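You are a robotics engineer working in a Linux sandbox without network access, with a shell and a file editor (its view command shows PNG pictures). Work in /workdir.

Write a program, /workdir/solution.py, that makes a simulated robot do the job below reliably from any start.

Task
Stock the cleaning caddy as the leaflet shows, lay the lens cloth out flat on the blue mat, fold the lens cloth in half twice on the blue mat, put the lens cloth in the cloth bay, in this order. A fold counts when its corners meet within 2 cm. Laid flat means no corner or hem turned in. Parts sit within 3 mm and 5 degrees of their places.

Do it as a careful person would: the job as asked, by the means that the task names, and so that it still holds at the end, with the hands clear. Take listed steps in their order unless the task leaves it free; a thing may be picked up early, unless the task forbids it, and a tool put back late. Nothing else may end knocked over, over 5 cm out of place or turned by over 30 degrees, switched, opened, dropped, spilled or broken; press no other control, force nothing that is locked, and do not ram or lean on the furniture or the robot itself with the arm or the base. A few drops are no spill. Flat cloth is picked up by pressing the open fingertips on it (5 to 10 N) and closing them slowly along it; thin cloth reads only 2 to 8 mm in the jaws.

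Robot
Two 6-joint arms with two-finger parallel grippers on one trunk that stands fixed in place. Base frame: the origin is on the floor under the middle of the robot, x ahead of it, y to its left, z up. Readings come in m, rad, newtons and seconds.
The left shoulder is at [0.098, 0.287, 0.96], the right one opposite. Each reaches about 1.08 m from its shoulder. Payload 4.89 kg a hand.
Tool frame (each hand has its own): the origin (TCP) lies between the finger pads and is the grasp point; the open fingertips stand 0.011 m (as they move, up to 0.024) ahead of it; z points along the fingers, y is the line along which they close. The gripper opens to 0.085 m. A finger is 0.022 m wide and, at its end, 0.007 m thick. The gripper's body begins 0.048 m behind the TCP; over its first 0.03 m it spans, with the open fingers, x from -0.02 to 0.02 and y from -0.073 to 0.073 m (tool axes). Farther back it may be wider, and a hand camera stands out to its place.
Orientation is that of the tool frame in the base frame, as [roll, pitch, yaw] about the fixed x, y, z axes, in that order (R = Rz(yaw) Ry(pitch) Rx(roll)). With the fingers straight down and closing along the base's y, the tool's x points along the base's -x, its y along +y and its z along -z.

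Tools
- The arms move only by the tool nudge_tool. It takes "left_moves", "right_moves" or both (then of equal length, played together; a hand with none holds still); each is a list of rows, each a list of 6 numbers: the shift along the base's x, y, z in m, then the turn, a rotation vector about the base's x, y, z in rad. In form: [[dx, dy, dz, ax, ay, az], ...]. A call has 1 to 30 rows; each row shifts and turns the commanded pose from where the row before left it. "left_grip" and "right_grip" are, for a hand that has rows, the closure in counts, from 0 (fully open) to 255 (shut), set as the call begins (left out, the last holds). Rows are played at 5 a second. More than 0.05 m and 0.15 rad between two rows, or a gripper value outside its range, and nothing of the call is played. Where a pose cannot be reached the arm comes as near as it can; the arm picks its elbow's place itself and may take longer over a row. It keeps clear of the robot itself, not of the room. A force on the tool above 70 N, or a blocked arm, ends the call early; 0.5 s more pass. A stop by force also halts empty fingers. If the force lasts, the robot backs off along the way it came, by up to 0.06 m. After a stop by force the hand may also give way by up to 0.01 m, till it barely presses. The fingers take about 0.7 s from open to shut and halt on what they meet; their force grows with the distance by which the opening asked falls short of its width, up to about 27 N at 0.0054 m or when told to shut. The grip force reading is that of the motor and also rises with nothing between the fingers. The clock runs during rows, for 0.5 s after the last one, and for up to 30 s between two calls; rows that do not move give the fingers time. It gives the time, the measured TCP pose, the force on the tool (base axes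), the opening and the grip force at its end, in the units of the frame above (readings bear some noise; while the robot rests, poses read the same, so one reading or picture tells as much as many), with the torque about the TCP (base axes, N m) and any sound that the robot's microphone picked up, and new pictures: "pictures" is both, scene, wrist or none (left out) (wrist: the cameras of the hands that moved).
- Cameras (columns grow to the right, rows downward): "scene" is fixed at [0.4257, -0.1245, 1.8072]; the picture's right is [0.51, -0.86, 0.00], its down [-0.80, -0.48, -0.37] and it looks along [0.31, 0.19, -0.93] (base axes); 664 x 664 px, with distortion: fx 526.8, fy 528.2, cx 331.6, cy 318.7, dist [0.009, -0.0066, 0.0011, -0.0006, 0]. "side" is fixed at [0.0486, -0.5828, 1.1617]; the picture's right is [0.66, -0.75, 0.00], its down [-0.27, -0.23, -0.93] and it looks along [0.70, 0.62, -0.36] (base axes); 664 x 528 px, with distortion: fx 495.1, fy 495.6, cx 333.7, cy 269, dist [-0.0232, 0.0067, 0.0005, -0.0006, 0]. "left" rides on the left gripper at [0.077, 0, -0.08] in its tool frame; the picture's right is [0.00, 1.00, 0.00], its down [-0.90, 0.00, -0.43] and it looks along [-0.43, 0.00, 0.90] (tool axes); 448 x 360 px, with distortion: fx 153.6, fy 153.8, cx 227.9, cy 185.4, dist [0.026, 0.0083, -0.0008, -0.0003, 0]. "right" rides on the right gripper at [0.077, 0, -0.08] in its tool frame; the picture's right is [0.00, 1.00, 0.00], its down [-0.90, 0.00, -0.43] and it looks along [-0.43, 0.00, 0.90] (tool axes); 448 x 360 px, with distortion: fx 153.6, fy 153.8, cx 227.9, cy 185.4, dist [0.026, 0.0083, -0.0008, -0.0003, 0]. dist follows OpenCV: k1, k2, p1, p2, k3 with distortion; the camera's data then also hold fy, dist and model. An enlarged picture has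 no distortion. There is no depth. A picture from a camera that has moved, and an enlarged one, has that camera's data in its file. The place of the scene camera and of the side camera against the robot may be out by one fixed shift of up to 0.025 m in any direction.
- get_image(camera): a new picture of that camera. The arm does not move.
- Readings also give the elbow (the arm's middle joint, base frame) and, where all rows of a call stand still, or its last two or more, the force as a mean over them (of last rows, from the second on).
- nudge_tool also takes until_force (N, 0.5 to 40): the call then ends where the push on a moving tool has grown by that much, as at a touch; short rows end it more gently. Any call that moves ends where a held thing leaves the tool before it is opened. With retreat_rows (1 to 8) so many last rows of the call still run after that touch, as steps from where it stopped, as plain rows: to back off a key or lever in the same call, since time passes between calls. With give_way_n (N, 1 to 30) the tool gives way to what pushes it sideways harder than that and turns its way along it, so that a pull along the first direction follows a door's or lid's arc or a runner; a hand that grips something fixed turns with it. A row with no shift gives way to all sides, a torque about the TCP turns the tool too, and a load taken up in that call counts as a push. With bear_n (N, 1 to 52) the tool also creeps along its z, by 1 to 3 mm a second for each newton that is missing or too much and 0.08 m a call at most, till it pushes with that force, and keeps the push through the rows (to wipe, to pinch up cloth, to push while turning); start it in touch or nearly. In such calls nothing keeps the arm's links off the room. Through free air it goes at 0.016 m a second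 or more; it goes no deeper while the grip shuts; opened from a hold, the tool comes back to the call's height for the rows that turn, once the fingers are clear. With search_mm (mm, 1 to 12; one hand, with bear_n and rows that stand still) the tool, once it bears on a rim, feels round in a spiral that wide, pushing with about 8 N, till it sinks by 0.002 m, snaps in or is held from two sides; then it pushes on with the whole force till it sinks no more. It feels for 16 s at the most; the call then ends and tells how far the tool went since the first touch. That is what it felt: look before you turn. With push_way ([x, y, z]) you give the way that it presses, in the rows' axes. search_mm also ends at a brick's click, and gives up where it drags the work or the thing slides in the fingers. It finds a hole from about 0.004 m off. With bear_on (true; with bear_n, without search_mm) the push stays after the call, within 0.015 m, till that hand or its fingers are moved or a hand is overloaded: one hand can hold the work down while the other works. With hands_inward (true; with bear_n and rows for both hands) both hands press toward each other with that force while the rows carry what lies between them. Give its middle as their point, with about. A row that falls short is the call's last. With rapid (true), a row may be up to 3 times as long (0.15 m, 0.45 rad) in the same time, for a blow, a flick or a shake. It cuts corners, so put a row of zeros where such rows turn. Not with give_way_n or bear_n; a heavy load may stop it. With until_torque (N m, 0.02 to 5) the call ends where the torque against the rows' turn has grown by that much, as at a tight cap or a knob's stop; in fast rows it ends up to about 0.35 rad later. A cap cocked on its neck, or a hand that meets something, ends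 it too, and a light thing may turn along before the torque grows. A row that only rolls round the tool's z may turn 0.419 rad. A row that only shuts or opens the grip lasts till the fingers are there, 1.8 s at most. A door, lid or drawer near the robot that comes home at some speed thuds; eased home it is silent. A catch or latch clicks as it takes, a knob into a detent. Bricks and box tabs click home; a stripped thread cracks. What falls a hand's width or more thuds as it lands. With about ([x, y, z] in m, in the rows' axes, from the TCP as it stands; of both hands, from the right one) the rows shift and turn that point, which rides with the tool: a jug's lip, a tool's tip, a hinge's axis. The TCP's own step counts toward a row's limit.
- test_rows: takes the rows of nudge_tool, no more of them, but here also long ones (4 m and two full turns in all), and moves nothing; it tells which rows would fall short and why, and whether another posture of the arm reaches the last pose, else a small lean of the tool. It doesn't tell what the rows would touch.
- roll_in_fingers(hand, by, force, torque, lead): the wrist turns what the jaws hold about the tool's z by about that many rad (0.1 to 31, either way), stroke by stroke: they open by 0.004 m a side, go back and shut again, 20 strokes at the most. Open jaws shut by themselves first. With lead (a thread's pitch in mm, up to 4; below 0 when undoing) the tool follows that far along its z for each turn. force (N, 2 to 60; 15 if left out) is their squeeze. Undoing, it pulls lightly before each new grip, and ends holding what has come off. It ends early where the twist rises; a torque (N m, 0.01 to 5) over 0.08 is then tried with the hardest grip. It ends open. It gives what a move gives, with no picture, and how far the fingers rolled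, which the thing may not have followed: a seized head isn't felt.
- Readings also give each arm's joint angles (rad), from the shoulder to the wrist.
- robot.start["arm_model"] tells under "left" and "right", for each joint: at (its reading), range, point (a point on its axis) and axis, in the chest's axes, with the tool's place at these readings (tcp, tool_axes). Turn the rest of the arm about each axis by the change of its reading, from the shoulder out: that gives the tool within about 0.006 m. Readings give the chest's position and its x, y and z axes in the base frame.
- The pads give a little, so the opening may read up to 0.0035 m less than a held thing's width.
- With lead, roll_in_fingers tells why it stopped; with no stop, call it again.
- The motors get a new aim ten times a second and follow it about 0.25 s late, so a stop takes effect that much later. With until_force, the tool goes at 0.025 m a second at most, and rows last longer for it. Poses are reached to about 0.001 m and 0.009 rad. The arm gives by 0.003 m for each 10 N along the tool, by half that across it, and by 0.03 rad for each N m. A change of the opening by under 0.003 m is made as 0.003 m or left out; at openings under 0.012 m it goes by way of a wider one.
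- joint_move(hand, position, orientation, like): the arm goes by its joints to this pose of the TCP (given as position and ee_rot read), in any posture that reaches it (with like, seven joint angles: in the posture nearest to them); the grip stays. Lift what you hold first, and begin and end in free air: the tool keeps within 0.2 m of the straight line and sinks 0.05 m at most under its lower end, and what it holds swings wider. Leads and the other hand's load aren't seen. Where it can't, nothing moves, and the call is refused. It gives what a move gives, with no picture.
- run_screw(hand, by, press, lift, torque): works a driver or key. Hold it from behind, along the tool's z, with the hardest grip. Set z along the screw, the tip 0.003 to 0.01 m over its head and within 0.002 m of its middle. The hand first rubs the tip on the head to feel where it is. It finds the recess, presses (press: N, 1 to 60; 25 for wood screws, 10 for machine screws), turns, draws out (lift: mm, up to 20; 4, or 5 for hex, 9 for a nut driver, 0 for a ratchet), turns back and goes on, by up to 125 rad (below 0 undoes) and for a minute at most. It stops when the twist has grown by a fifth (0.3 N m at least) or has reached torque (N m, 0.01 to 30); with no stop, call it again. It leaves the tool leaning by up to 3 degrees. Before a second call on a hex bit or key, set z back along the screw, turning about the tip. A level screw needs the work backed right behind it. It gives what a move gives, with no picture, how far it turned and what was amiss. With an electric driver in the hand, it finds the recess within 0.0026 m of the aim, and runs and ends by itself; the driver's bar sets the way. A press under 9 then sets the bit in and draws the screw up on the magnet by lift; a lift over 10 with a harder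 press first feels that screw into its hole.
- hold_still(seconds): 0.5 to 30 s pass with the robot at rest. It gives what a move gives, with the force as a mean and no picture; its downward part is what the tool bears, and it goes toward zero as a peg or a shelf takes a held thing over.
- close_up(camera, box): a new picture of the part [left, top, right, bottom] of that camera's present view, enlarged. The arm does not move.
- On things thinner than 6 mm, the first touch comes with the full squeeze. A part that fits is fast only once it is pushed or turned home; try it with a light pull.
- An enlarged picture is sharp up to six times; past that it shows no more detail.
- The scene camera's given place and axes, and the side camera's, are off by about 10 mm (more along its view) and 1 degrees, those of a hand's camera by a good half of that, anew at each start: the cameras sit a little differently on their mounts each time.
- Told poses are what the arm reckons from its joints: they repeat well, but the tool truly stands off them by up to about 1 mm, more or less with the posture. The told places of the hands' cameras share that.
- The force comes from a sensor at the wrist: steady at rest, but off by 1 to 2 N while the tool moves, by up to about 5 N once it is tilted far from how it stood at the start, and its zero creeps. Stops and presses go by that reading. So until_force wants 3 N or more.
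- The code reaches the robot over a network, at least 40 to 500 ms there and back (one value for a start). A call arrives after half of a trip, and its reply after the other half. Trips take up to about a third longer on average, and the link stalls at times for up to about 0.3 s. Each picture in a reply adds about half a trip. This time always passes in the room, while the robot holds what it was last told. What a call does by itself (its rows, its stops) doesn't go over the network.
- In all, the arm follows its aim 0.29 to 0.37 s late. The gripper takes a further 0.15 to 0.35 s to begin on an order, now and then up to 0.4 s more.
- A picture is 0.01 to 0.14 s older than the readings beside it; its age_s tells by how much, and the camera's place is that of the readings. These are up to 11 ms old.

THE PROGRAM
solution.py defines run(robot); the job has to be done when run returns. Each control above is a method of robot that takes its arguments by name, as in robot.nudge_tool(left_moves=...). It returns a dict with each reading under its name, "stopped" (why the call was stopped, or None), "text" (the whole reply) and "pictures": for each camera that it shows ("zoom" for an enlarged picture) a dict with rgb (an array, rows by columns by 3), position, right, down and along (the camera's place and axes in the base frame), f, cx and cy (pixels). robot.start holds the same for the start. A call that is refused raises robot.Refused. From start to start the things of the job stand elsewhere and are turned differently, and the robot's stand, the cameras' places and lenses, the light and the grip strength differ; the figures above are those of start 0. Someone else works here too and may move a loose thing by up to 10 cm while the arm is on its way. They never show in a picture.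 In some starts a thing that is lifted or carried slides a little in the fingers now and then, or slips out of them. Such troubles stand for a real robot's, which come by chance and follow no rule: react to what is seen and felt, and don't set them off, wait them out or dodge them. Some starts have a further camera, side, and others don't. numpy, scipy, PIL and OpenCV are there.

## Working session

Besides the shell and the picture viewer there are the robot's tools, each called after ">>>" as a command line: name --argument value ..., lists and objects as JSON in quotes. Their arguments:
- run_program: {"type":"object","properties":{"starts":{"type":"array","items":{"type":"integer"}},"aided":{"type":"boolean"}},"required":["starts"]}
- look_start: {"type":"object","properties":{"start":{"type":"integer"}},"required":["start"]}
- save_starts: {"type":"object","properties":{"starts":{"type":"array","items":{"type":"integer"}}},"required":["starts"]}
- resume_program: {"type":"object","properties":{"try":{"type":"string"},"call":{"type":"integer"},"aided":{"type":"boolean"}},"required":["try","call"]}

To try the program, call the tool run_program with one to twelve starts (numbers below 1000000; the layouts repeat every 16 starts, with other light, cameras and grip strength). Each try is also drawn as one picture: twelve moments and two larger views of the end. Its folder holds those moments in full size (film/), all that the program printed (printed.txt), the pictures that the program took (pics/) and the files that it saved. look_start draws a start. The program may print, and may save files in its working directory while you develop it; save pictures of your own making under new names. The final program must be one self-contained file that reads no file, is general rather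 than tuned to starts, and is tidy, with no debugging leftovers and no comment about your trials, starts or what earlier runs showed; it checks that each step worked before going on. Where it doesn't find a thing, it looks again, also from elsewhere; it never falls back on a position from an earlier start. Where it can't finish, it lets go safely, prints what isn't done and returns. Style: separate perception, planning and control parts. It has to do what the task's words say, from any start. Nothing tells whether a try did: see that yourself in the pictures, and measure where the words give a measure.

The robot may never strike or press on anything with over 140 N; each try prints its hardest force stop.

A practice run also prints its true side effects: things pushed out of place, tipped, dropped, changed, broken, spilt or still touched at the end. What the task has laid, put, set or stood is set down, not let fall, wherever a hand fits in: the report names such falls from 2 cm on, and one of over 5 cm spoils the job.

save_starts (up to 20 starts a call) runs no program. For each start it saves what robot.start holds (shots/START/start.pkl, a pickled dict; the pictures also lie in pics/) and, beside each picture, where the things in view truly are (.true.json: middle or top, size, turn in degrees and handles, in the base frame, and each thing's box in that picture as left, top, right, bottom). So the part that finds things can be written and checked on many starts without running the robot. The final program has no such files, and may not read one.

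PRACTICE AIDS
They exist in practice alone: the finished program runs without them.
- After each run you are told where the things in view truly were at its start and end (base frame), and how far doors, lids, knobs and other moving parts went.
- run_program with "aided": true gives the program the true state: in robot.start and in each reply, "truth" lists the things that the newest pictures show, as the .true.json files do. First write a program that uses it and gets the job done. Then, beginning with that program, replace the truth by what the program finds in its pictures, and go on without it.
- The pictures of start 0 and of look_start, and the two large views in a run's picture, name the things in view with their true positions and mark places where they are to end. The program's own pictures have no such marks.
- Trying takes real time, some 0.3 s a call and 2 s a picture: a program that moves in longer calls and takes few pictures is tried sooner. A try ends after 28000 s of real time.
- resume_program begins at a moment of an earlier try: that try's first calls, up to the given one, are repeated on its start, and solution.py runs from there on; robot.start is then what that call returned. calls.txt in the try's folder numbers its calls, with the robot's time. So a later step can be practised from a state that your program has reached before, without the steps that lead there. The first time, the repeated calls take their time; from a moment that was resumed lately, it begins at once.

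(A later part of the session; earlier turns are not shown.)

View /workdir/v/a.png

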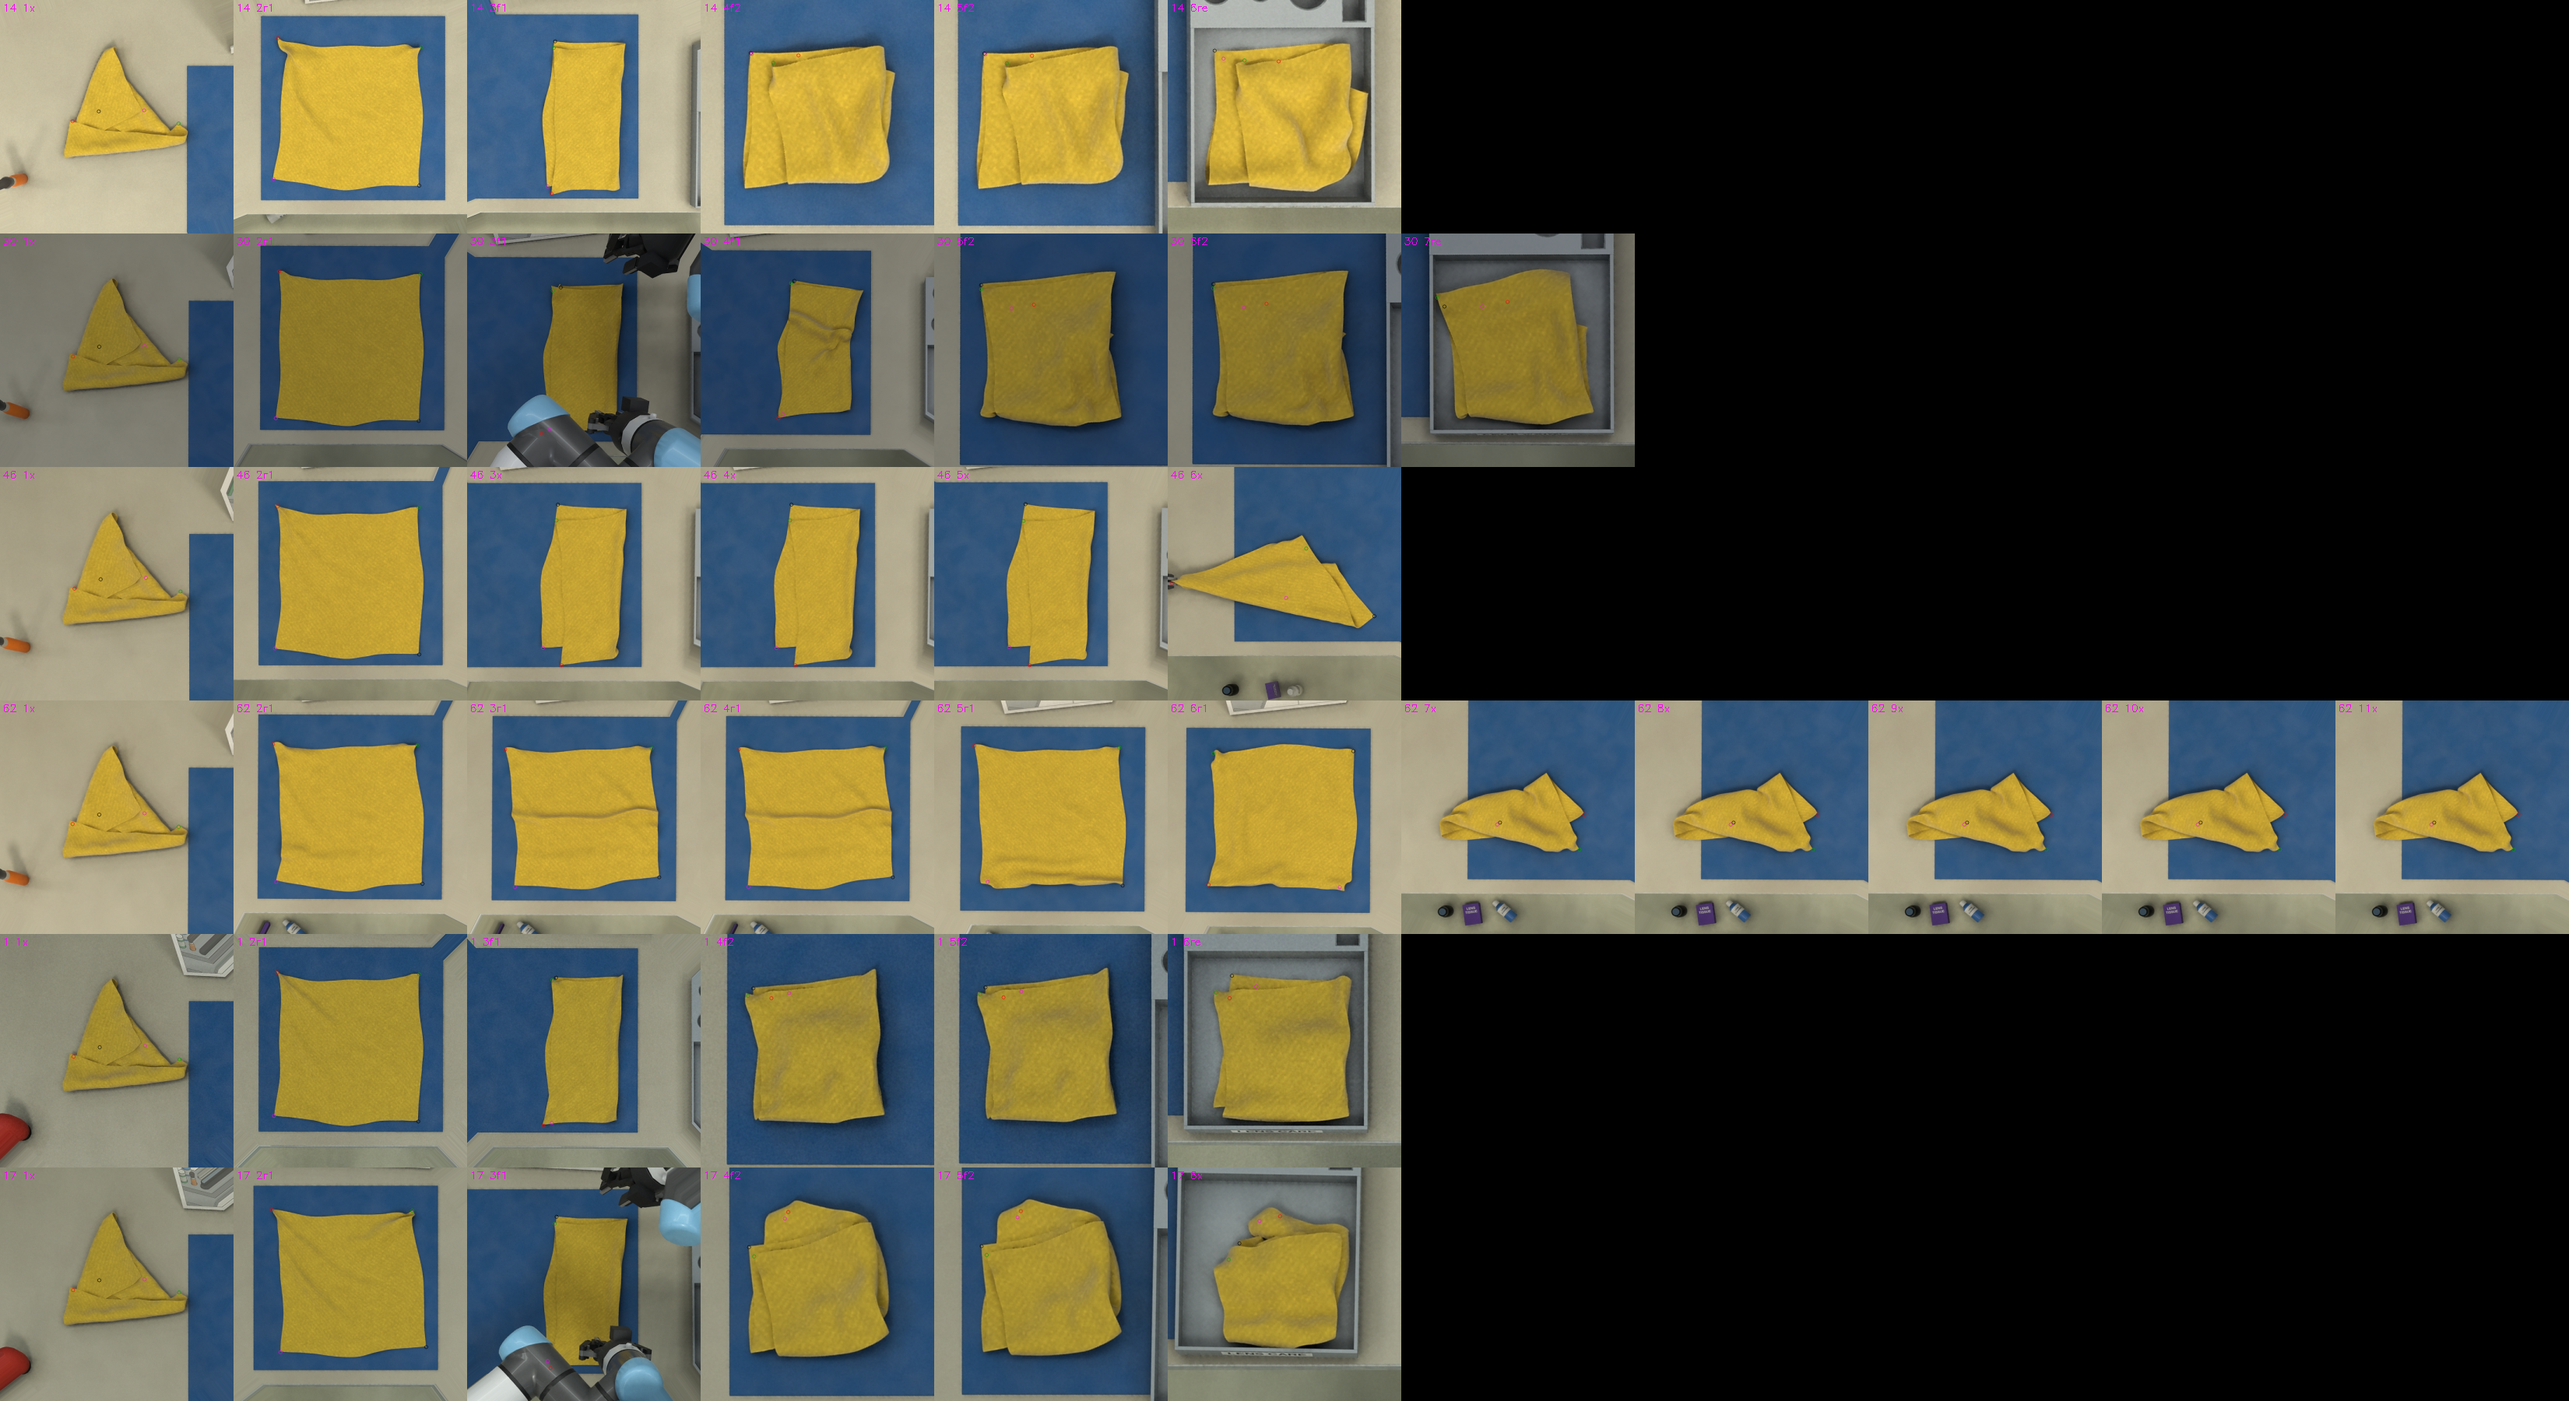

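View /workdir/v/b.png

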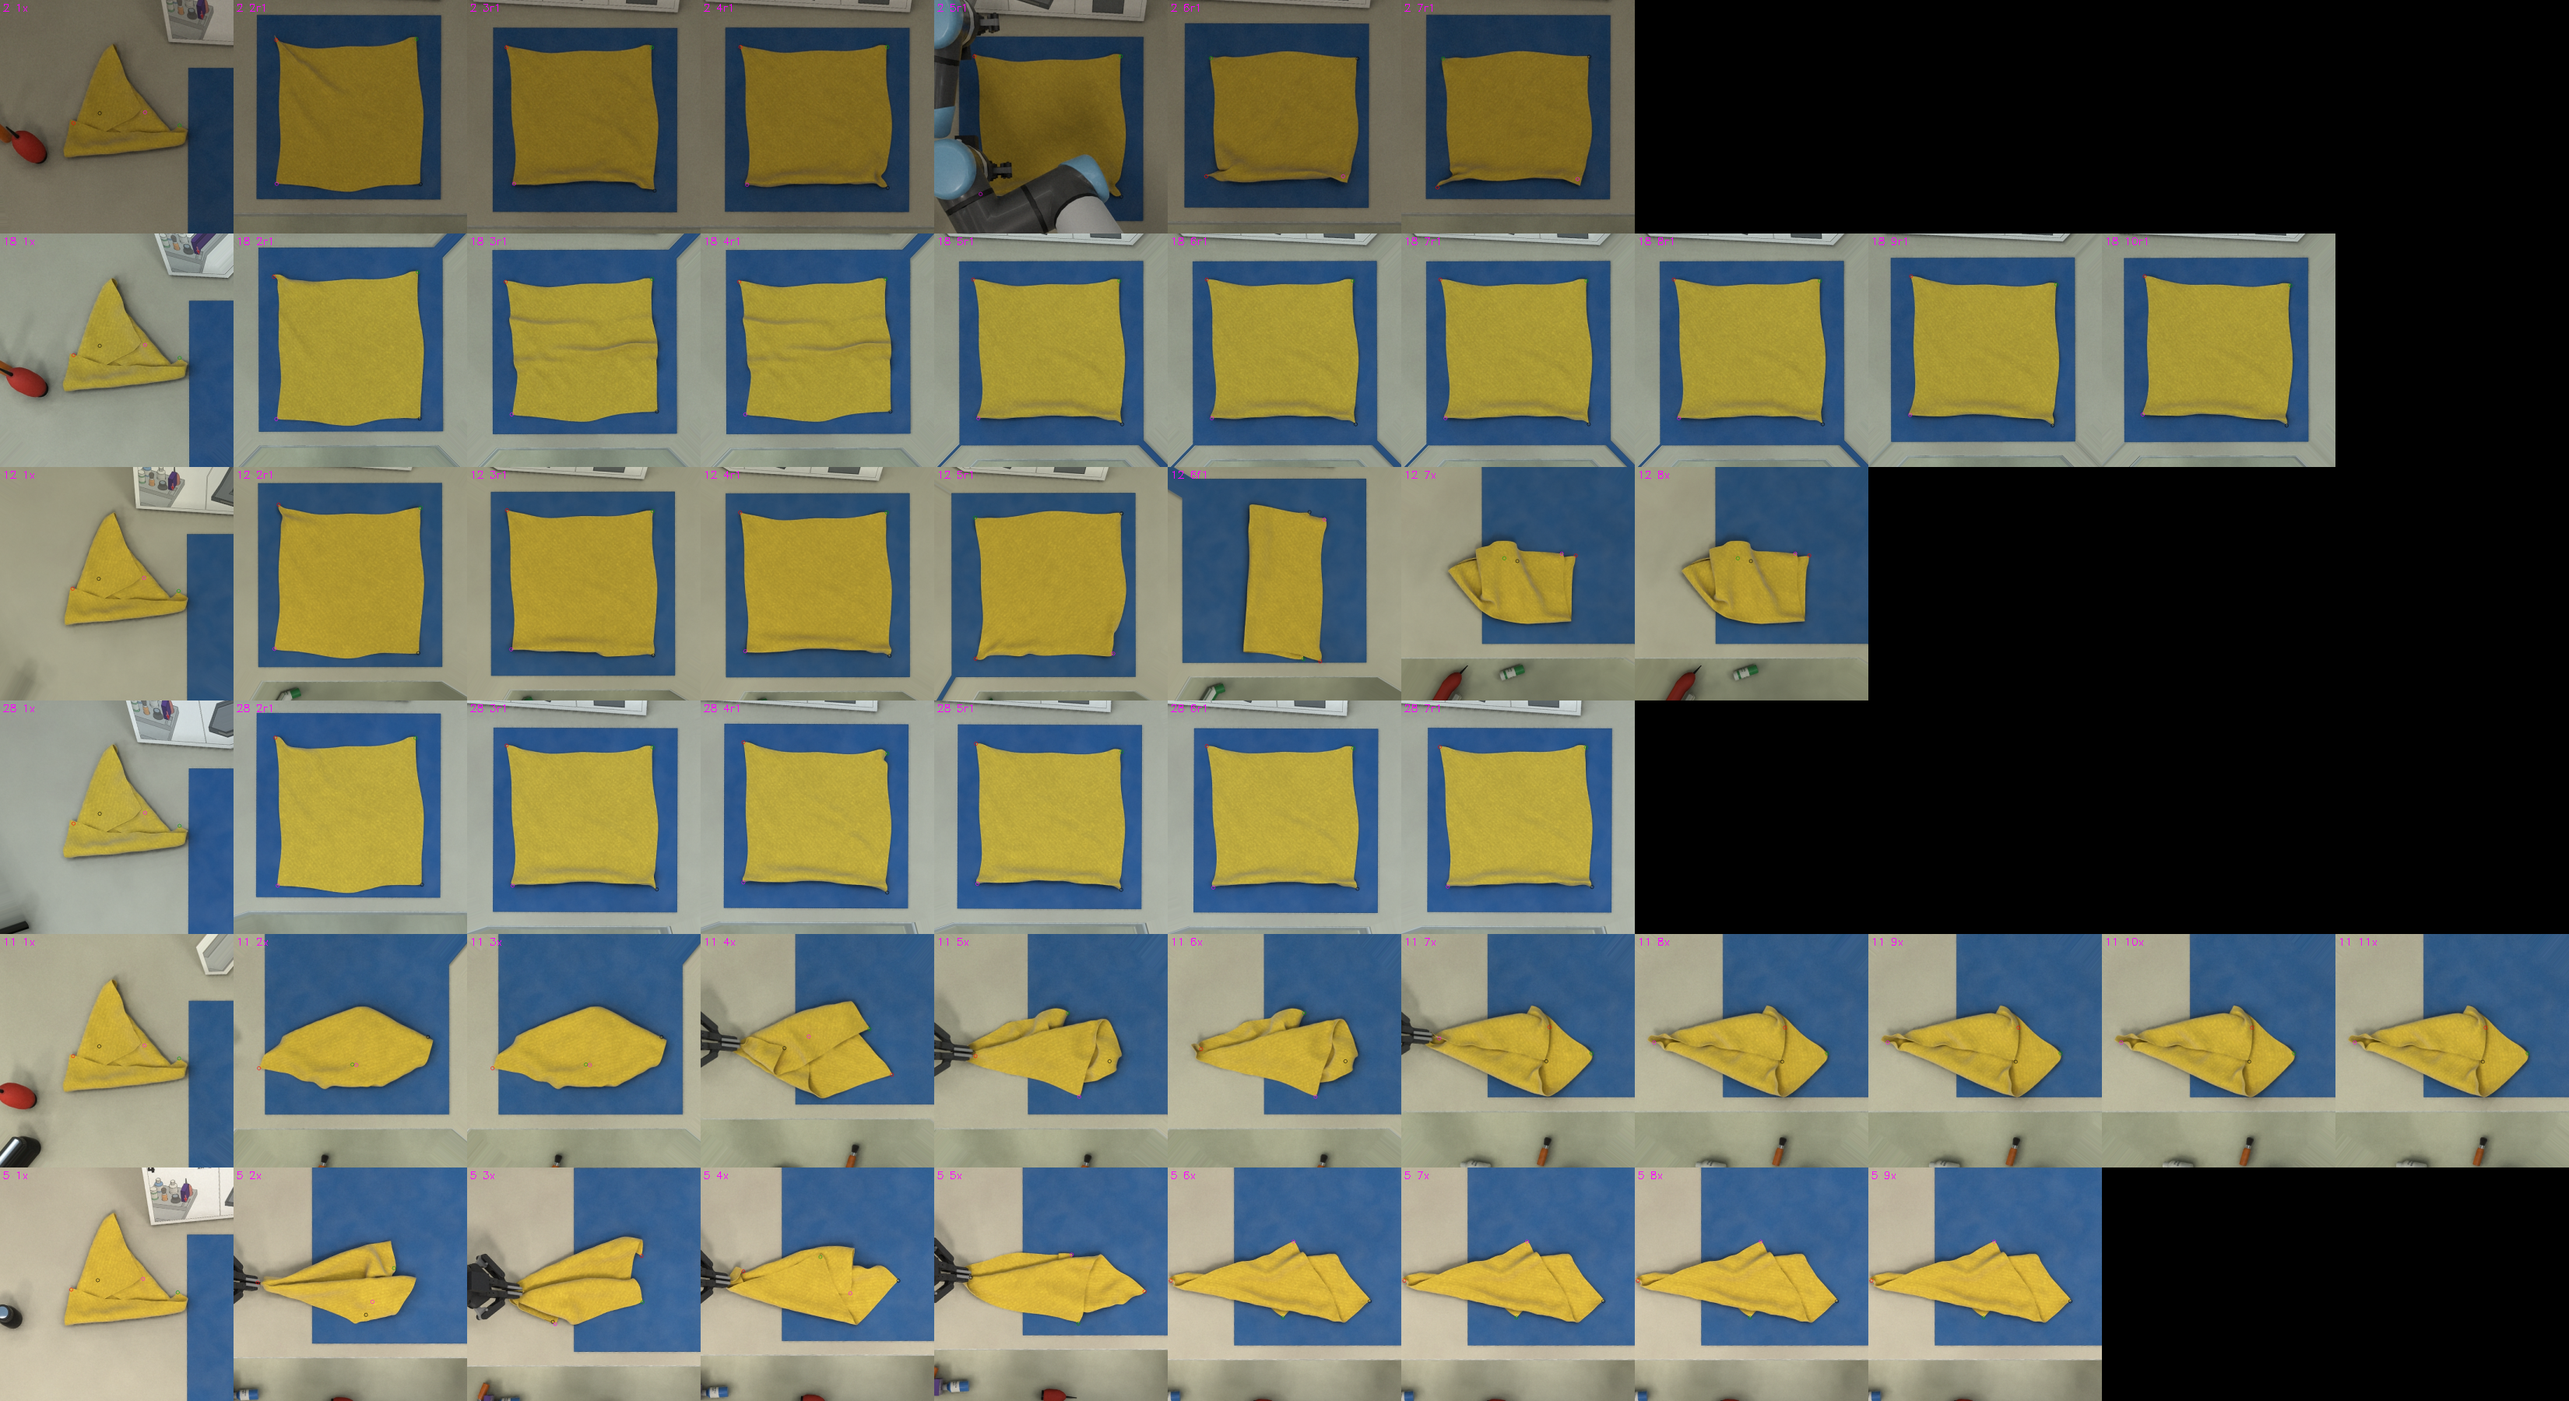

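```bash
cd /workdir && for s in 14 30 46 1 17; do echo "=== $s"; sed -n '/ r1 cloth/,$p' runs/031_start$s/log.txt | cut -c1-230 | grep -v '^     \[' | head -34; done
```

```text
=== 14
[100 186] r1 cloth [[0.963, 0.08, 0.751], [0.944, -0.215, 0.743], [0.659, -0.21, 0.744], [0.673, 0.09, 0.743]] 0.97 0.759
   spread 0.918 chords [0.2808 0.2911 0.2856 0.2969] size [0.3039 0.3042] folds 216 gaps [290. 285. 296. 300. 420. 408.] bulge 0.018 -0.005
span [ 0.818  -0.0711  0.7439] 1.51 0.259 True [array([0., 0.]), array([0., 0.])]
   unmoved 1.00 0.00
pinch [0.0093, 0.0026]
taut 0.267 [0.009, 0.0026]
[107 204] hang cloth [[0.655, -0.066, 0.777], [0.948, -0.087, 0.773], [0.966, -0.095, 0.774], [0.674, -0.073, 0.768]] 0.11 0.918
[114 218] f1 cloth [[0.639, -0.084, 0.753], [0.939, -0.089, 0.745], [0.952, -0.092, 0.743], [0.654, -0.077, 0.743]] 0.54 0.757
   spread 0.508 chords [0.2965 0.1436 0.2946 0.1464] size [0.1629 0.3156] folds 363 gaps [ 19.  13. 300. 298. 313. 285.] bulge 0.006 0.000
   inset 0.0090 outward [0.0479 0.9989 0.    ]
span [ 0.8004 -0.1484  0.7439] 1.52 0.122 True [array([-0.3496,  0.0168]), array([0., 0.])]
   unmoved 1.00 0.00
pinch [0.0035, 0.0035]
taut 0.143 [0.0029, 0.0019]
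[121 237] hang cloth [[0.745, -0.125, 0.764], [0.826, -0.118, 0.779], [0.794, -0.079, 0.763], [0.788, -0.076, 0.765]] 0.13 0.915
[128 249] f2 cloth [[0.818, 0.033, 0.743], [0.81, 0.061, 0.747], [0.821, 0.086, 0.744], [0.82, 0.085, 0.743]] 0.28 0.788
   spread 0.257 chords [0.1415 0.1445 0.1481 0.1516] size [0.1504 0.1713] folds 902 gaps [52. 27. 29.  2. 53. 26.] bulge 0.000 -0.000
lifted [ 0.3  0.  -5.3] [-0.19, 0.12, -0.01] [261.4, 137]
dragged [ 0.1 -0.5 -5.8] [-0.11, 0.07, -0.01] 0.0227 [272.9, 138]
[144 281] after drag caddy 0.96 [ 0.7739 -0.2037 -1.5672] top 0.7728 err [0.9 1.3] 0.2 [ 0.7733 -0.2041 -1.5707]
[147 283] f2 cloth [[0.818, 0.033, 0.743], [0.81, 0.061, 0.747], [0.821, 0.086, 0.744], [0.82, 0.085, 0.743]] 0.28 0.788
   spread 0.255 chords [0.1397 0.144  0.1464 0.1523] size [0.1496 0.1709] folds 939 gaps [52. 27. 29.  2. 53. 26.] bulge 0.001 -0.000
beyond [0.2015 0.0264]
   unmoved 0.95 0.00
scooped [0.0026, 0.0045]
bay [array([ 1.7, -0.6,  0.6]), array([1.6, 0.3, 1.5])]
[164 320] re cloth [[0.763, -0.206, 0.747], [0.764, -0.168, 0.751], [0.775, -0.135, 0.747], [0.766, -0.145, 0.747]] 0.29 0.782
   spread 0.274 chords [0.142  0.1477 0.1455 0.1542] size [0.1643 0.1732] folds 1898 gaps [61. 35. 38. 13. 72. 23.] bulge 0.011 0.002
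beyond [ 0.003 -0.009]
=== 30
[104 205] r1 cloth [[0.955, 0.075, 0.743], [0.949, -0.216, 0.743], [0.648, -0.212, 0.743], [0.654, 0.082, 0.743]] 1.0 0.751
   spread 0.949 chords [0.298  0.2867 0.2968 0.2906] size [0.2993 0.3133] folds 0 gaps [301. 301. 291. 294. 420. 419.] bulge 0.015 -0.012
span [ 0.8052 -0.0739  0.7444] 1.54 0.263 True [array([0., 0.]), array([0., 0.])]
   unmoved 1.00 0.00
pinch [0.0027, 0.0025]
taut 0.273 [0.0027, 0.0025]
[111 226] hang cloth [[0.647, -0.078, 0.768], [0.94, -0.09, 0.769], [0.952, -0.093, 0.773], [0.662, -0.072, 0.77]] 0.11 0.917
   [116] text: clock: 235.8 left_position: [0.6585, -0.2153, 0.8767] left_ee_rot: [2.737, 0.286, 3.021] left_force: [-1.2, 2.1, -0.9] left_wrist_torque: [-0.2, -0.2, -0.16] left_opening: 0.0348 left_finger_force: 0.1 left_joint an
[118 236] f1 cloth [[0.645, -0.07, 0.743], [0.939, -0.092, 0.766], [0.946, -0.108, 0.759], [0.655, -0.085, 0.743]] 0.52 0.767
   spread 0.421 chords [0.2654 0.1432 0.2212 0.1467] size [0.1547 0.3023] folds 340 gaps [ 18.  19. 296. 292. 304. 285.] bulge 0.051 -0.001
   inset 0.0030 outward [0.0505 0.9987 0.    ]
span [ 0.832  -0.154   0.7444] 1.52 0.119 True [array([-0.3496,  0.0177]), array([0., 0.])]
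   unmoved 0.97 0.00
pinch [0.0005, 0.0075]
[128 259] f1 cloth [[0.663, -0.075, 0.743], [0.94, -0.101, 0.747], [0.945, -0.108, 0.743], [0.671, -0.085, 0.743]] 0.46 0.772
   spread 0.412 chords [0.2425 0.1444 0.273  0.1459] size [0.1599 0.2804] folds 724 gaps [ 13.   9. 278. 275. 284. 270.] bulge -0.000 0.004
   inset 0.0030 outward [0.0988 0.9951 0.    ]
span [ 0.7959 -0.1497  0.7444] 1.47 0.123 True [array([-0.3483,  0.0346]), array([0., 0.])]
   unmoved 0.97 0.00
pinch [0.0053, 0.0073]
taut 0.128 [0.0032, 0.002]
[135 278] hang cloth [[0.766, -0.122, 0.772], [0.814, -0.062, 0.771], [0.805, -0.066, 0.762], [0.78, -0.098, 0.787]] 0.11 0.918
[142 290] f2 cloth [[0.808, 0.032, 0.743], [0.825, 0.091, 0.745], [0.83, 0.091, 0.743], [0.804, 0.057, 0.743]] 0.29 0.772
   spread 0.252 chords [0.1603 0.1458 0.1435 0.1521] size [0.1538 0.1686] folds 253 gaps [25.  5. 61. 43. 63. 40.] bulge 0.008 0.000
lifted [ 0.3  0.1 -6.8] [-0.21, 0.11, 0.02] [302.8, 151]
dragged [-0.4 -0.1 -6. ] [-0.18, 0.02, 0.01] 0.0227 [314.4, 152]
[158 322] after drag caddy 0.99 [ 0.7738 -0.2054 -1.5673] top 0.7726 err [ 0.8 -0.4] 0.2 [ 0.7737 -0.2052 -1.5734]
[161 324] f2 cloth [[0.808, 0.032, 0.743], [0.825, 0.091, 0.745], [0.83, 0.091, 0.743], [0.804, 0.057, 0.743]] 0.29 0.772
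   spread 0.250 chords [0.159  0.146  0.1433 0.1508] size [0.1532 0.1678] folds 257 gaps [25.  5. 61. 43. 63. 40.] bulge 0.008 0.001
beyond [0.1979 0.0402]
   unmoved 0.69 0.00
scooped [0.01, 0.0032]
bay [array([0.6, 1. , 0.4]), array([0.3, 0.1, 1. ])]
[178 359] re cloth [[0.757, -0.189, 0.749], [0.762, -0.111, 0.76], [0.752, -0.119, 0.747], [0.752, -0.161, 0.747]] 0.28 0.784
=== 46
[100 213] r1 cloth [[0.955, 0.075, 0.756], [0.953, -0.215, 0.744], [0.651, -0.216, 0.748], [0.663, 0.08, 0.743]] 0.99 0.756
   spread 0.940 chords [0.2979 0.2884 0.2897 0.2933] size [0.3024 0.3121] folds 1 gaps [292. 302. 290. 296. 421. 414.] bulge 0.018 -0.013
span [ 0.811  -0.0771  0.7436] 1.53 0.263 True [array([0., 0.]), array([0., 0.])]
   unmoved 1.00 0.00
pinch [0.0072, 0.0025]
taut 0.277 [0.0025, 0.0025]
[107 235] hang cloth [[0.641, -0.074, 0.785], [0.935, -0.089, 0.77], [0.968, -0.101, 0.768], [0.679, -0.071, 0.751]] 0.11 0.915
[114 250] x cloth [[0.632, -0.1, 0.749], [0.93, -0.09, 0.745], [0.962, -0.093, 0.743], [0.668, -0.062, 0.751]] 0.58 0.76
   spread 0.534 chords [0.2975 0.1394 0.2907 0.1538] size [0.1668 0.327 ] folds 90 gaps [ 52.  32. 298. 296. 330. 264.] bulge 0.027 -0.000
[117 252] x cloth [[0.632, -0.1, 0.749], [0.93, -0.09, 0.745], [0.962, -0.093, 0.743], [0.668, -0.062, 0.751]] 0.58 0.76
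   spread 0.534 chords [0.2976 0.1395 0.2907 0.1538] size [0.1669 0.3268] folds 90 gaps [ 52.  32. 298. 296. 330. 264.] bulge 0.027 -0.000
[121 263] corners
[125 268] corners
   squeeze left 0.0030 [ 0.6563 -0.2103  0.758 ] 0.0
   squeeze left 0.0042 [ 0.6567 -0.2093  0.7561] 0.0
   squeeze left 0.0054 [ 0.6566 -0.2102  0.756 ] 0.0
   squeeze left 0.0066 [ 0.657  -0.2096  0.7542] 0.0
   squeeze left 0.0078 [ 0.6553 -0.2099  0.753 ] 0.0
   squeeze left 0.0090 [ 0.6571 -0.2087  0.7516] 0.0
   squeeze left 0.0102 [ 0.6565 -0.2098  0.7507] 0.0
pinch [0.0]
[162 340] x cloth [[0.631, -0.104, 0.749], [0.927, -0.092, 0.745], [0.962, -0.096, 0.743], [0.668, -0.062, 0.751]] 0.59 0.756
   spread 0.539 chords [0.2986 0.1423 0.2889 0.16  ] size [0.1715 0.3268] folds 105 gaps [ 56.  35. 296. 296. 331. 261.] bulge 0.024 0.002
[166 351] corners
[170 356] corners
   squeeze left 0.0030 [ 0.6386 -0.111   0.7442] 0.0029
[180 390] x cloth [[0.748, 0.242, 0.762], [0.82, -0.033, 0.745], [0.68, -0.174, 0.743], [0.718, 0.008, 0.743]] 0.46 0.786
   spread 0.414 chords [0.2203 0.2806 0.3884 0.0417] size [0.1595 0.4169] folds 438 gaps [237. 199. 285. 186. 422. 110.] bulge 0.003 0.002
tail [ 0.6794 -0.1711  0.7436] 0.40247026164365346
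[180 390] corners
[184 400] corners
   squeeze right 0.0060 [ 0.8409 -0.0276  0.7476] 0.0025
TROUBLE time
=== 1
[95 173] r1 cloth [[0.956, 0.026, 0.753], [0.952, -0.266, 0.743], [0.65, -0.264, 0.747], [0.661, 0.032, 0.743]] 0.99 0.753
   spread 0.940 chords [0.2979 0.2865 0.2897 0.2912] size [0.3039 0.3111] folds 121 gaps [295. 302. 292. 296. 422. 417.] bulge 0.017 -0.011
span [ 0.8091 -0.1266  0.7451] 1.53 0.263 True [array([0., 0.]), array([0., 0.])]
   unmoved 1.00 0.00
pinch [0.0049, 0.0023]
taut 0.271 [0.0023, 0.0023]
[102 194] hang cloth [[0.649, -0.115, 0.767], [0.943, -0.14, 0.767], [0.951, -0.148, 0.772], [0.662, -0.127, 0.772]] 0.1 0.915
[109 209] f1 cloth [[0.643, -0.121, 0.749], [0.942, -0.14, 0.748], [0.947, -0.147, 0.743], [0.648, -0.139, 0.743]] 0.52 0.758
   spread 0.475 chords [0.293  0.1423 0.2934 0.1481] size [0.1521 0.3085] folds 132 gaps [ 20.  10. 300. 299. 305. 294.] bulge 0.001 0.001
   inset 0.0034 outward [0.0583 0.9983 0.    ]
span [ 0.7892 -0.2005  0.7451] 1.51 0.121 True [array([-0.3494,  0.0204]), array([ 0.2995, -0.0175])]
   unmoved 1.00 0.00
pinch [0.0065, 0.0049]
taut 0.123 [0.0023, 0.0019]
[116 224] hang cloth [[0.771, -0.14, 0.77], [0.797, -0.118, 0.79], [0.796, -0.122, 0.764], [0.772, -0.153, 0.765]] 0.13 0.916
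[123 238] f2 cloth [[0.814, 0.015, 0.743], [0.817, 0.041, 0.748], [0.825, 0.035, 0.743], [0.82, -0.005, 0.743]] 0.28 0.771
   spread 0.236 chords [0.1584 0.1442 0.1346 0.1414] size [0.1465 0.1641] folds 255 gaps [21. 11. 27. 40. 23. 46.] bulge 0.007 0.000
lifted [ 0.3  0.2 -5.7] [-0.21, 0.12, 0.01] [250.4, 132]
dragged [ 0.3 -0.6 -6.2] [-0.09, 0.12, 0.03] 0.0228 [262.0, 133]
[139 270] after drag caddy 1.00 [ 0.7736 -0.2558 -1.5719] top 0.7740 err [0.6 0.2] -0.1 [ 0.7735 -0.2552 -1.5725]
[142 272] f2 cloth [[0.814, 0.015, 0.743], [0.817, 0.041, 0.748], [0.825, 0.035, 0.743], [0.82, -0.005, 0.743]] 0.28 0.771
   spread 0.234 chords [0.1582 0.1433 0.1345 0.1403] size [0.1453 0.1638] folds 216 gaps [21. 11. 27. 40. 23. 46.] bulge 0.006 -0.000
beyond [0.2002 0.0401]
   unmoved 1.00 0.00
scooped [0.003, 0.008]
bay [array([1.6, 0.3, 1.4]), array([ 0.5, -0.7,  1.1])]
[159 308] re cloth [[0.759, -0.201, 0.747], [0.765, -0.186, 0.748], [0.784, -0.204, 0.747], [0.772, -0.231, 0.747]] 0.28 0.778
   spread 0.246 chords [0.1521 0.129  0.1464 0.147 ] size [0.1495 0.1623] folds 254 gaps [33. 26. 16. 30. 25. 46.] bulge 0.011 -0.004
beyond [-0.0162 -0.0072]
=== 17
[124 223] r1 cloth [[0.958, 0.025, 0.744], [0.956, -0.263, 0.743], [0.676, -0.291, 0.744], [0.666, 0.008, 0.743]] 0.97 0.761
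   spread 0.907 chords [0.2768 0.284  0.2887 0.2956] size [0.2988 0.3085] folds 254 gaps [292. 281. 288. 299. 424. 397.] bulge 0.017 -0.009
span [ 0.8236 -0.1379  0.7449] 1.59 0.259 True [array([-0.,  0.]), array([0., 0.])]
   unmoved 1.00 0.00
pinch [0.0095, 0.0024]
taut 0.270 [0.0092, 0.0024]
[131 242] hang cloth [[0.659, -0.137, 0.779], [0.956, -0.143, 0.766], [0.971, -0.15, 0.77], [0.679, -0.138, 0.77]] 0.1 0.916
   [135] text: clock: 251.8 left_position: [0.6573, -0.266, 0.861] left_ee_rot: [2.831, 0.405, 3.026] left_force: [-1.5, 0.1, 0.3] left_wrist_torque: [-0.04, -0.19, -0.04] left_opening: 0.0348 left_finger_force: 0.0 left_joint ang
   [136] text: clock: 252.9 left_position: [0.6572, -0.266, 0.8694] left_ee_rot: [2.831, 0.419, 3.018] left_force: [-1.6, 0.2, 0.9] left_wrist_torque: [-0.06, -0.17, -0.04] left_opening: 0.0348 left_finger_force: 0.1 left_joint an
[138 253] f1 cloth [[0.64, -0.136, 0.743], [0.937, -0.144, 0.744], [0.951, -0.148, 0.743], [0.655, -0.13, 0.745]] 0.55 0.76
   spread 0.441 chords [0.3017 0.1437 0.2469 0.1188] size [0.1572 0.3084] folds 80 gaps [ 16.  15. 297. 297. 311. 282.] bulge 0.024 -0.001
   inset 0.0090 outward [0.1227 0.9924 0.    ]
span [ 0.8172 -0.208   0.7449] 1.45 0.123 True [array([-0.4069,  0.0503]), array([0., 0.])]
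   unmoved 1.00 0.00
pinch [0.0027, 0.0041]
taut 0.128 [0.0024, 0.002]
[145 272] hang cloth [[0.8, -0.146, 0.76], [0.82, -0.142, 0.803], [0.812, -0.136, 0.791], [0.785, -0.148, 0.743]] 0.12 0.924
[152 285] f2 cloth [[0.833, -0.002, 0.751], [0.784, 0.036, 0.746], [0.794, 0.042, 0.743], [0.826, 0.002, 0.743]] 0.28 0.781
   spread 0.250 chords [0.1304 0.1073 0.1497 0.1513] size [0.1539 0.1713] folds 700 gaps [11. 12. 62. 51. 59. 54.] bulge 0.014 0.014
[163 300] after drag caddy 0.99 [ 0.8008 -0.5627 -1.5612] top 0.7717 err [ 0.8 -0.7] 0.5 [ 0.7738 -0.2557 -1.5705]
lifted [ 0.2  0.7 -6.8] [-0.27, 0.09, -0.02] [310.7, 169]
dragged [ 0.3  0.  -6.3] [-0.22, 0.1, -0.01] 0.0228 [323.8, 170]
[176 332] after drag caddy 1.00 [ 0.7741 -0.2543 -1.5897] top 0.7740 err [ 1.1 -0.3] -0.1 [ 0.7738 -0.2557 -1.5705]
[179 334] f2 cloth [[0.833, -0.002, 0.751], [0.784, 0.036, 0.746], [0.794, 0.042, 0.743], [0.826, 0.002, 0.743]] 0.28 0.781
   spread 0.248 chords [0.1303 0.1072 0.1488 0.1504] size [0.153 0.171] folds 699 gaps [11. 12. 62. 51. 59. 54.] bulge 0.014 0.014
beyond [0.1976 0.0359]
   unmoved 1.00 0.00
scooped [0.0015, 0.0036]
bay [array([ 0.5, -0.3,  0.5]), array([0. , 0.2, 1.7])]
[196 370] x cloth [[0.765, -0.264, 0.748], [0.717, -0.207, 0.747], [0.735, -0.219, 0.749], [0.76, -0.241, 0.747]] 0.22 0.793
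   spread 0.195 chords [0.1212 0.1038 0.1334 0.1196] size [0.1442 0.152 ] folds 1166 gaps [24. 22. 75. 33. 54. 55.] bulge 0.009 0.005
beyond [-0.0094 -0.006 ]
```

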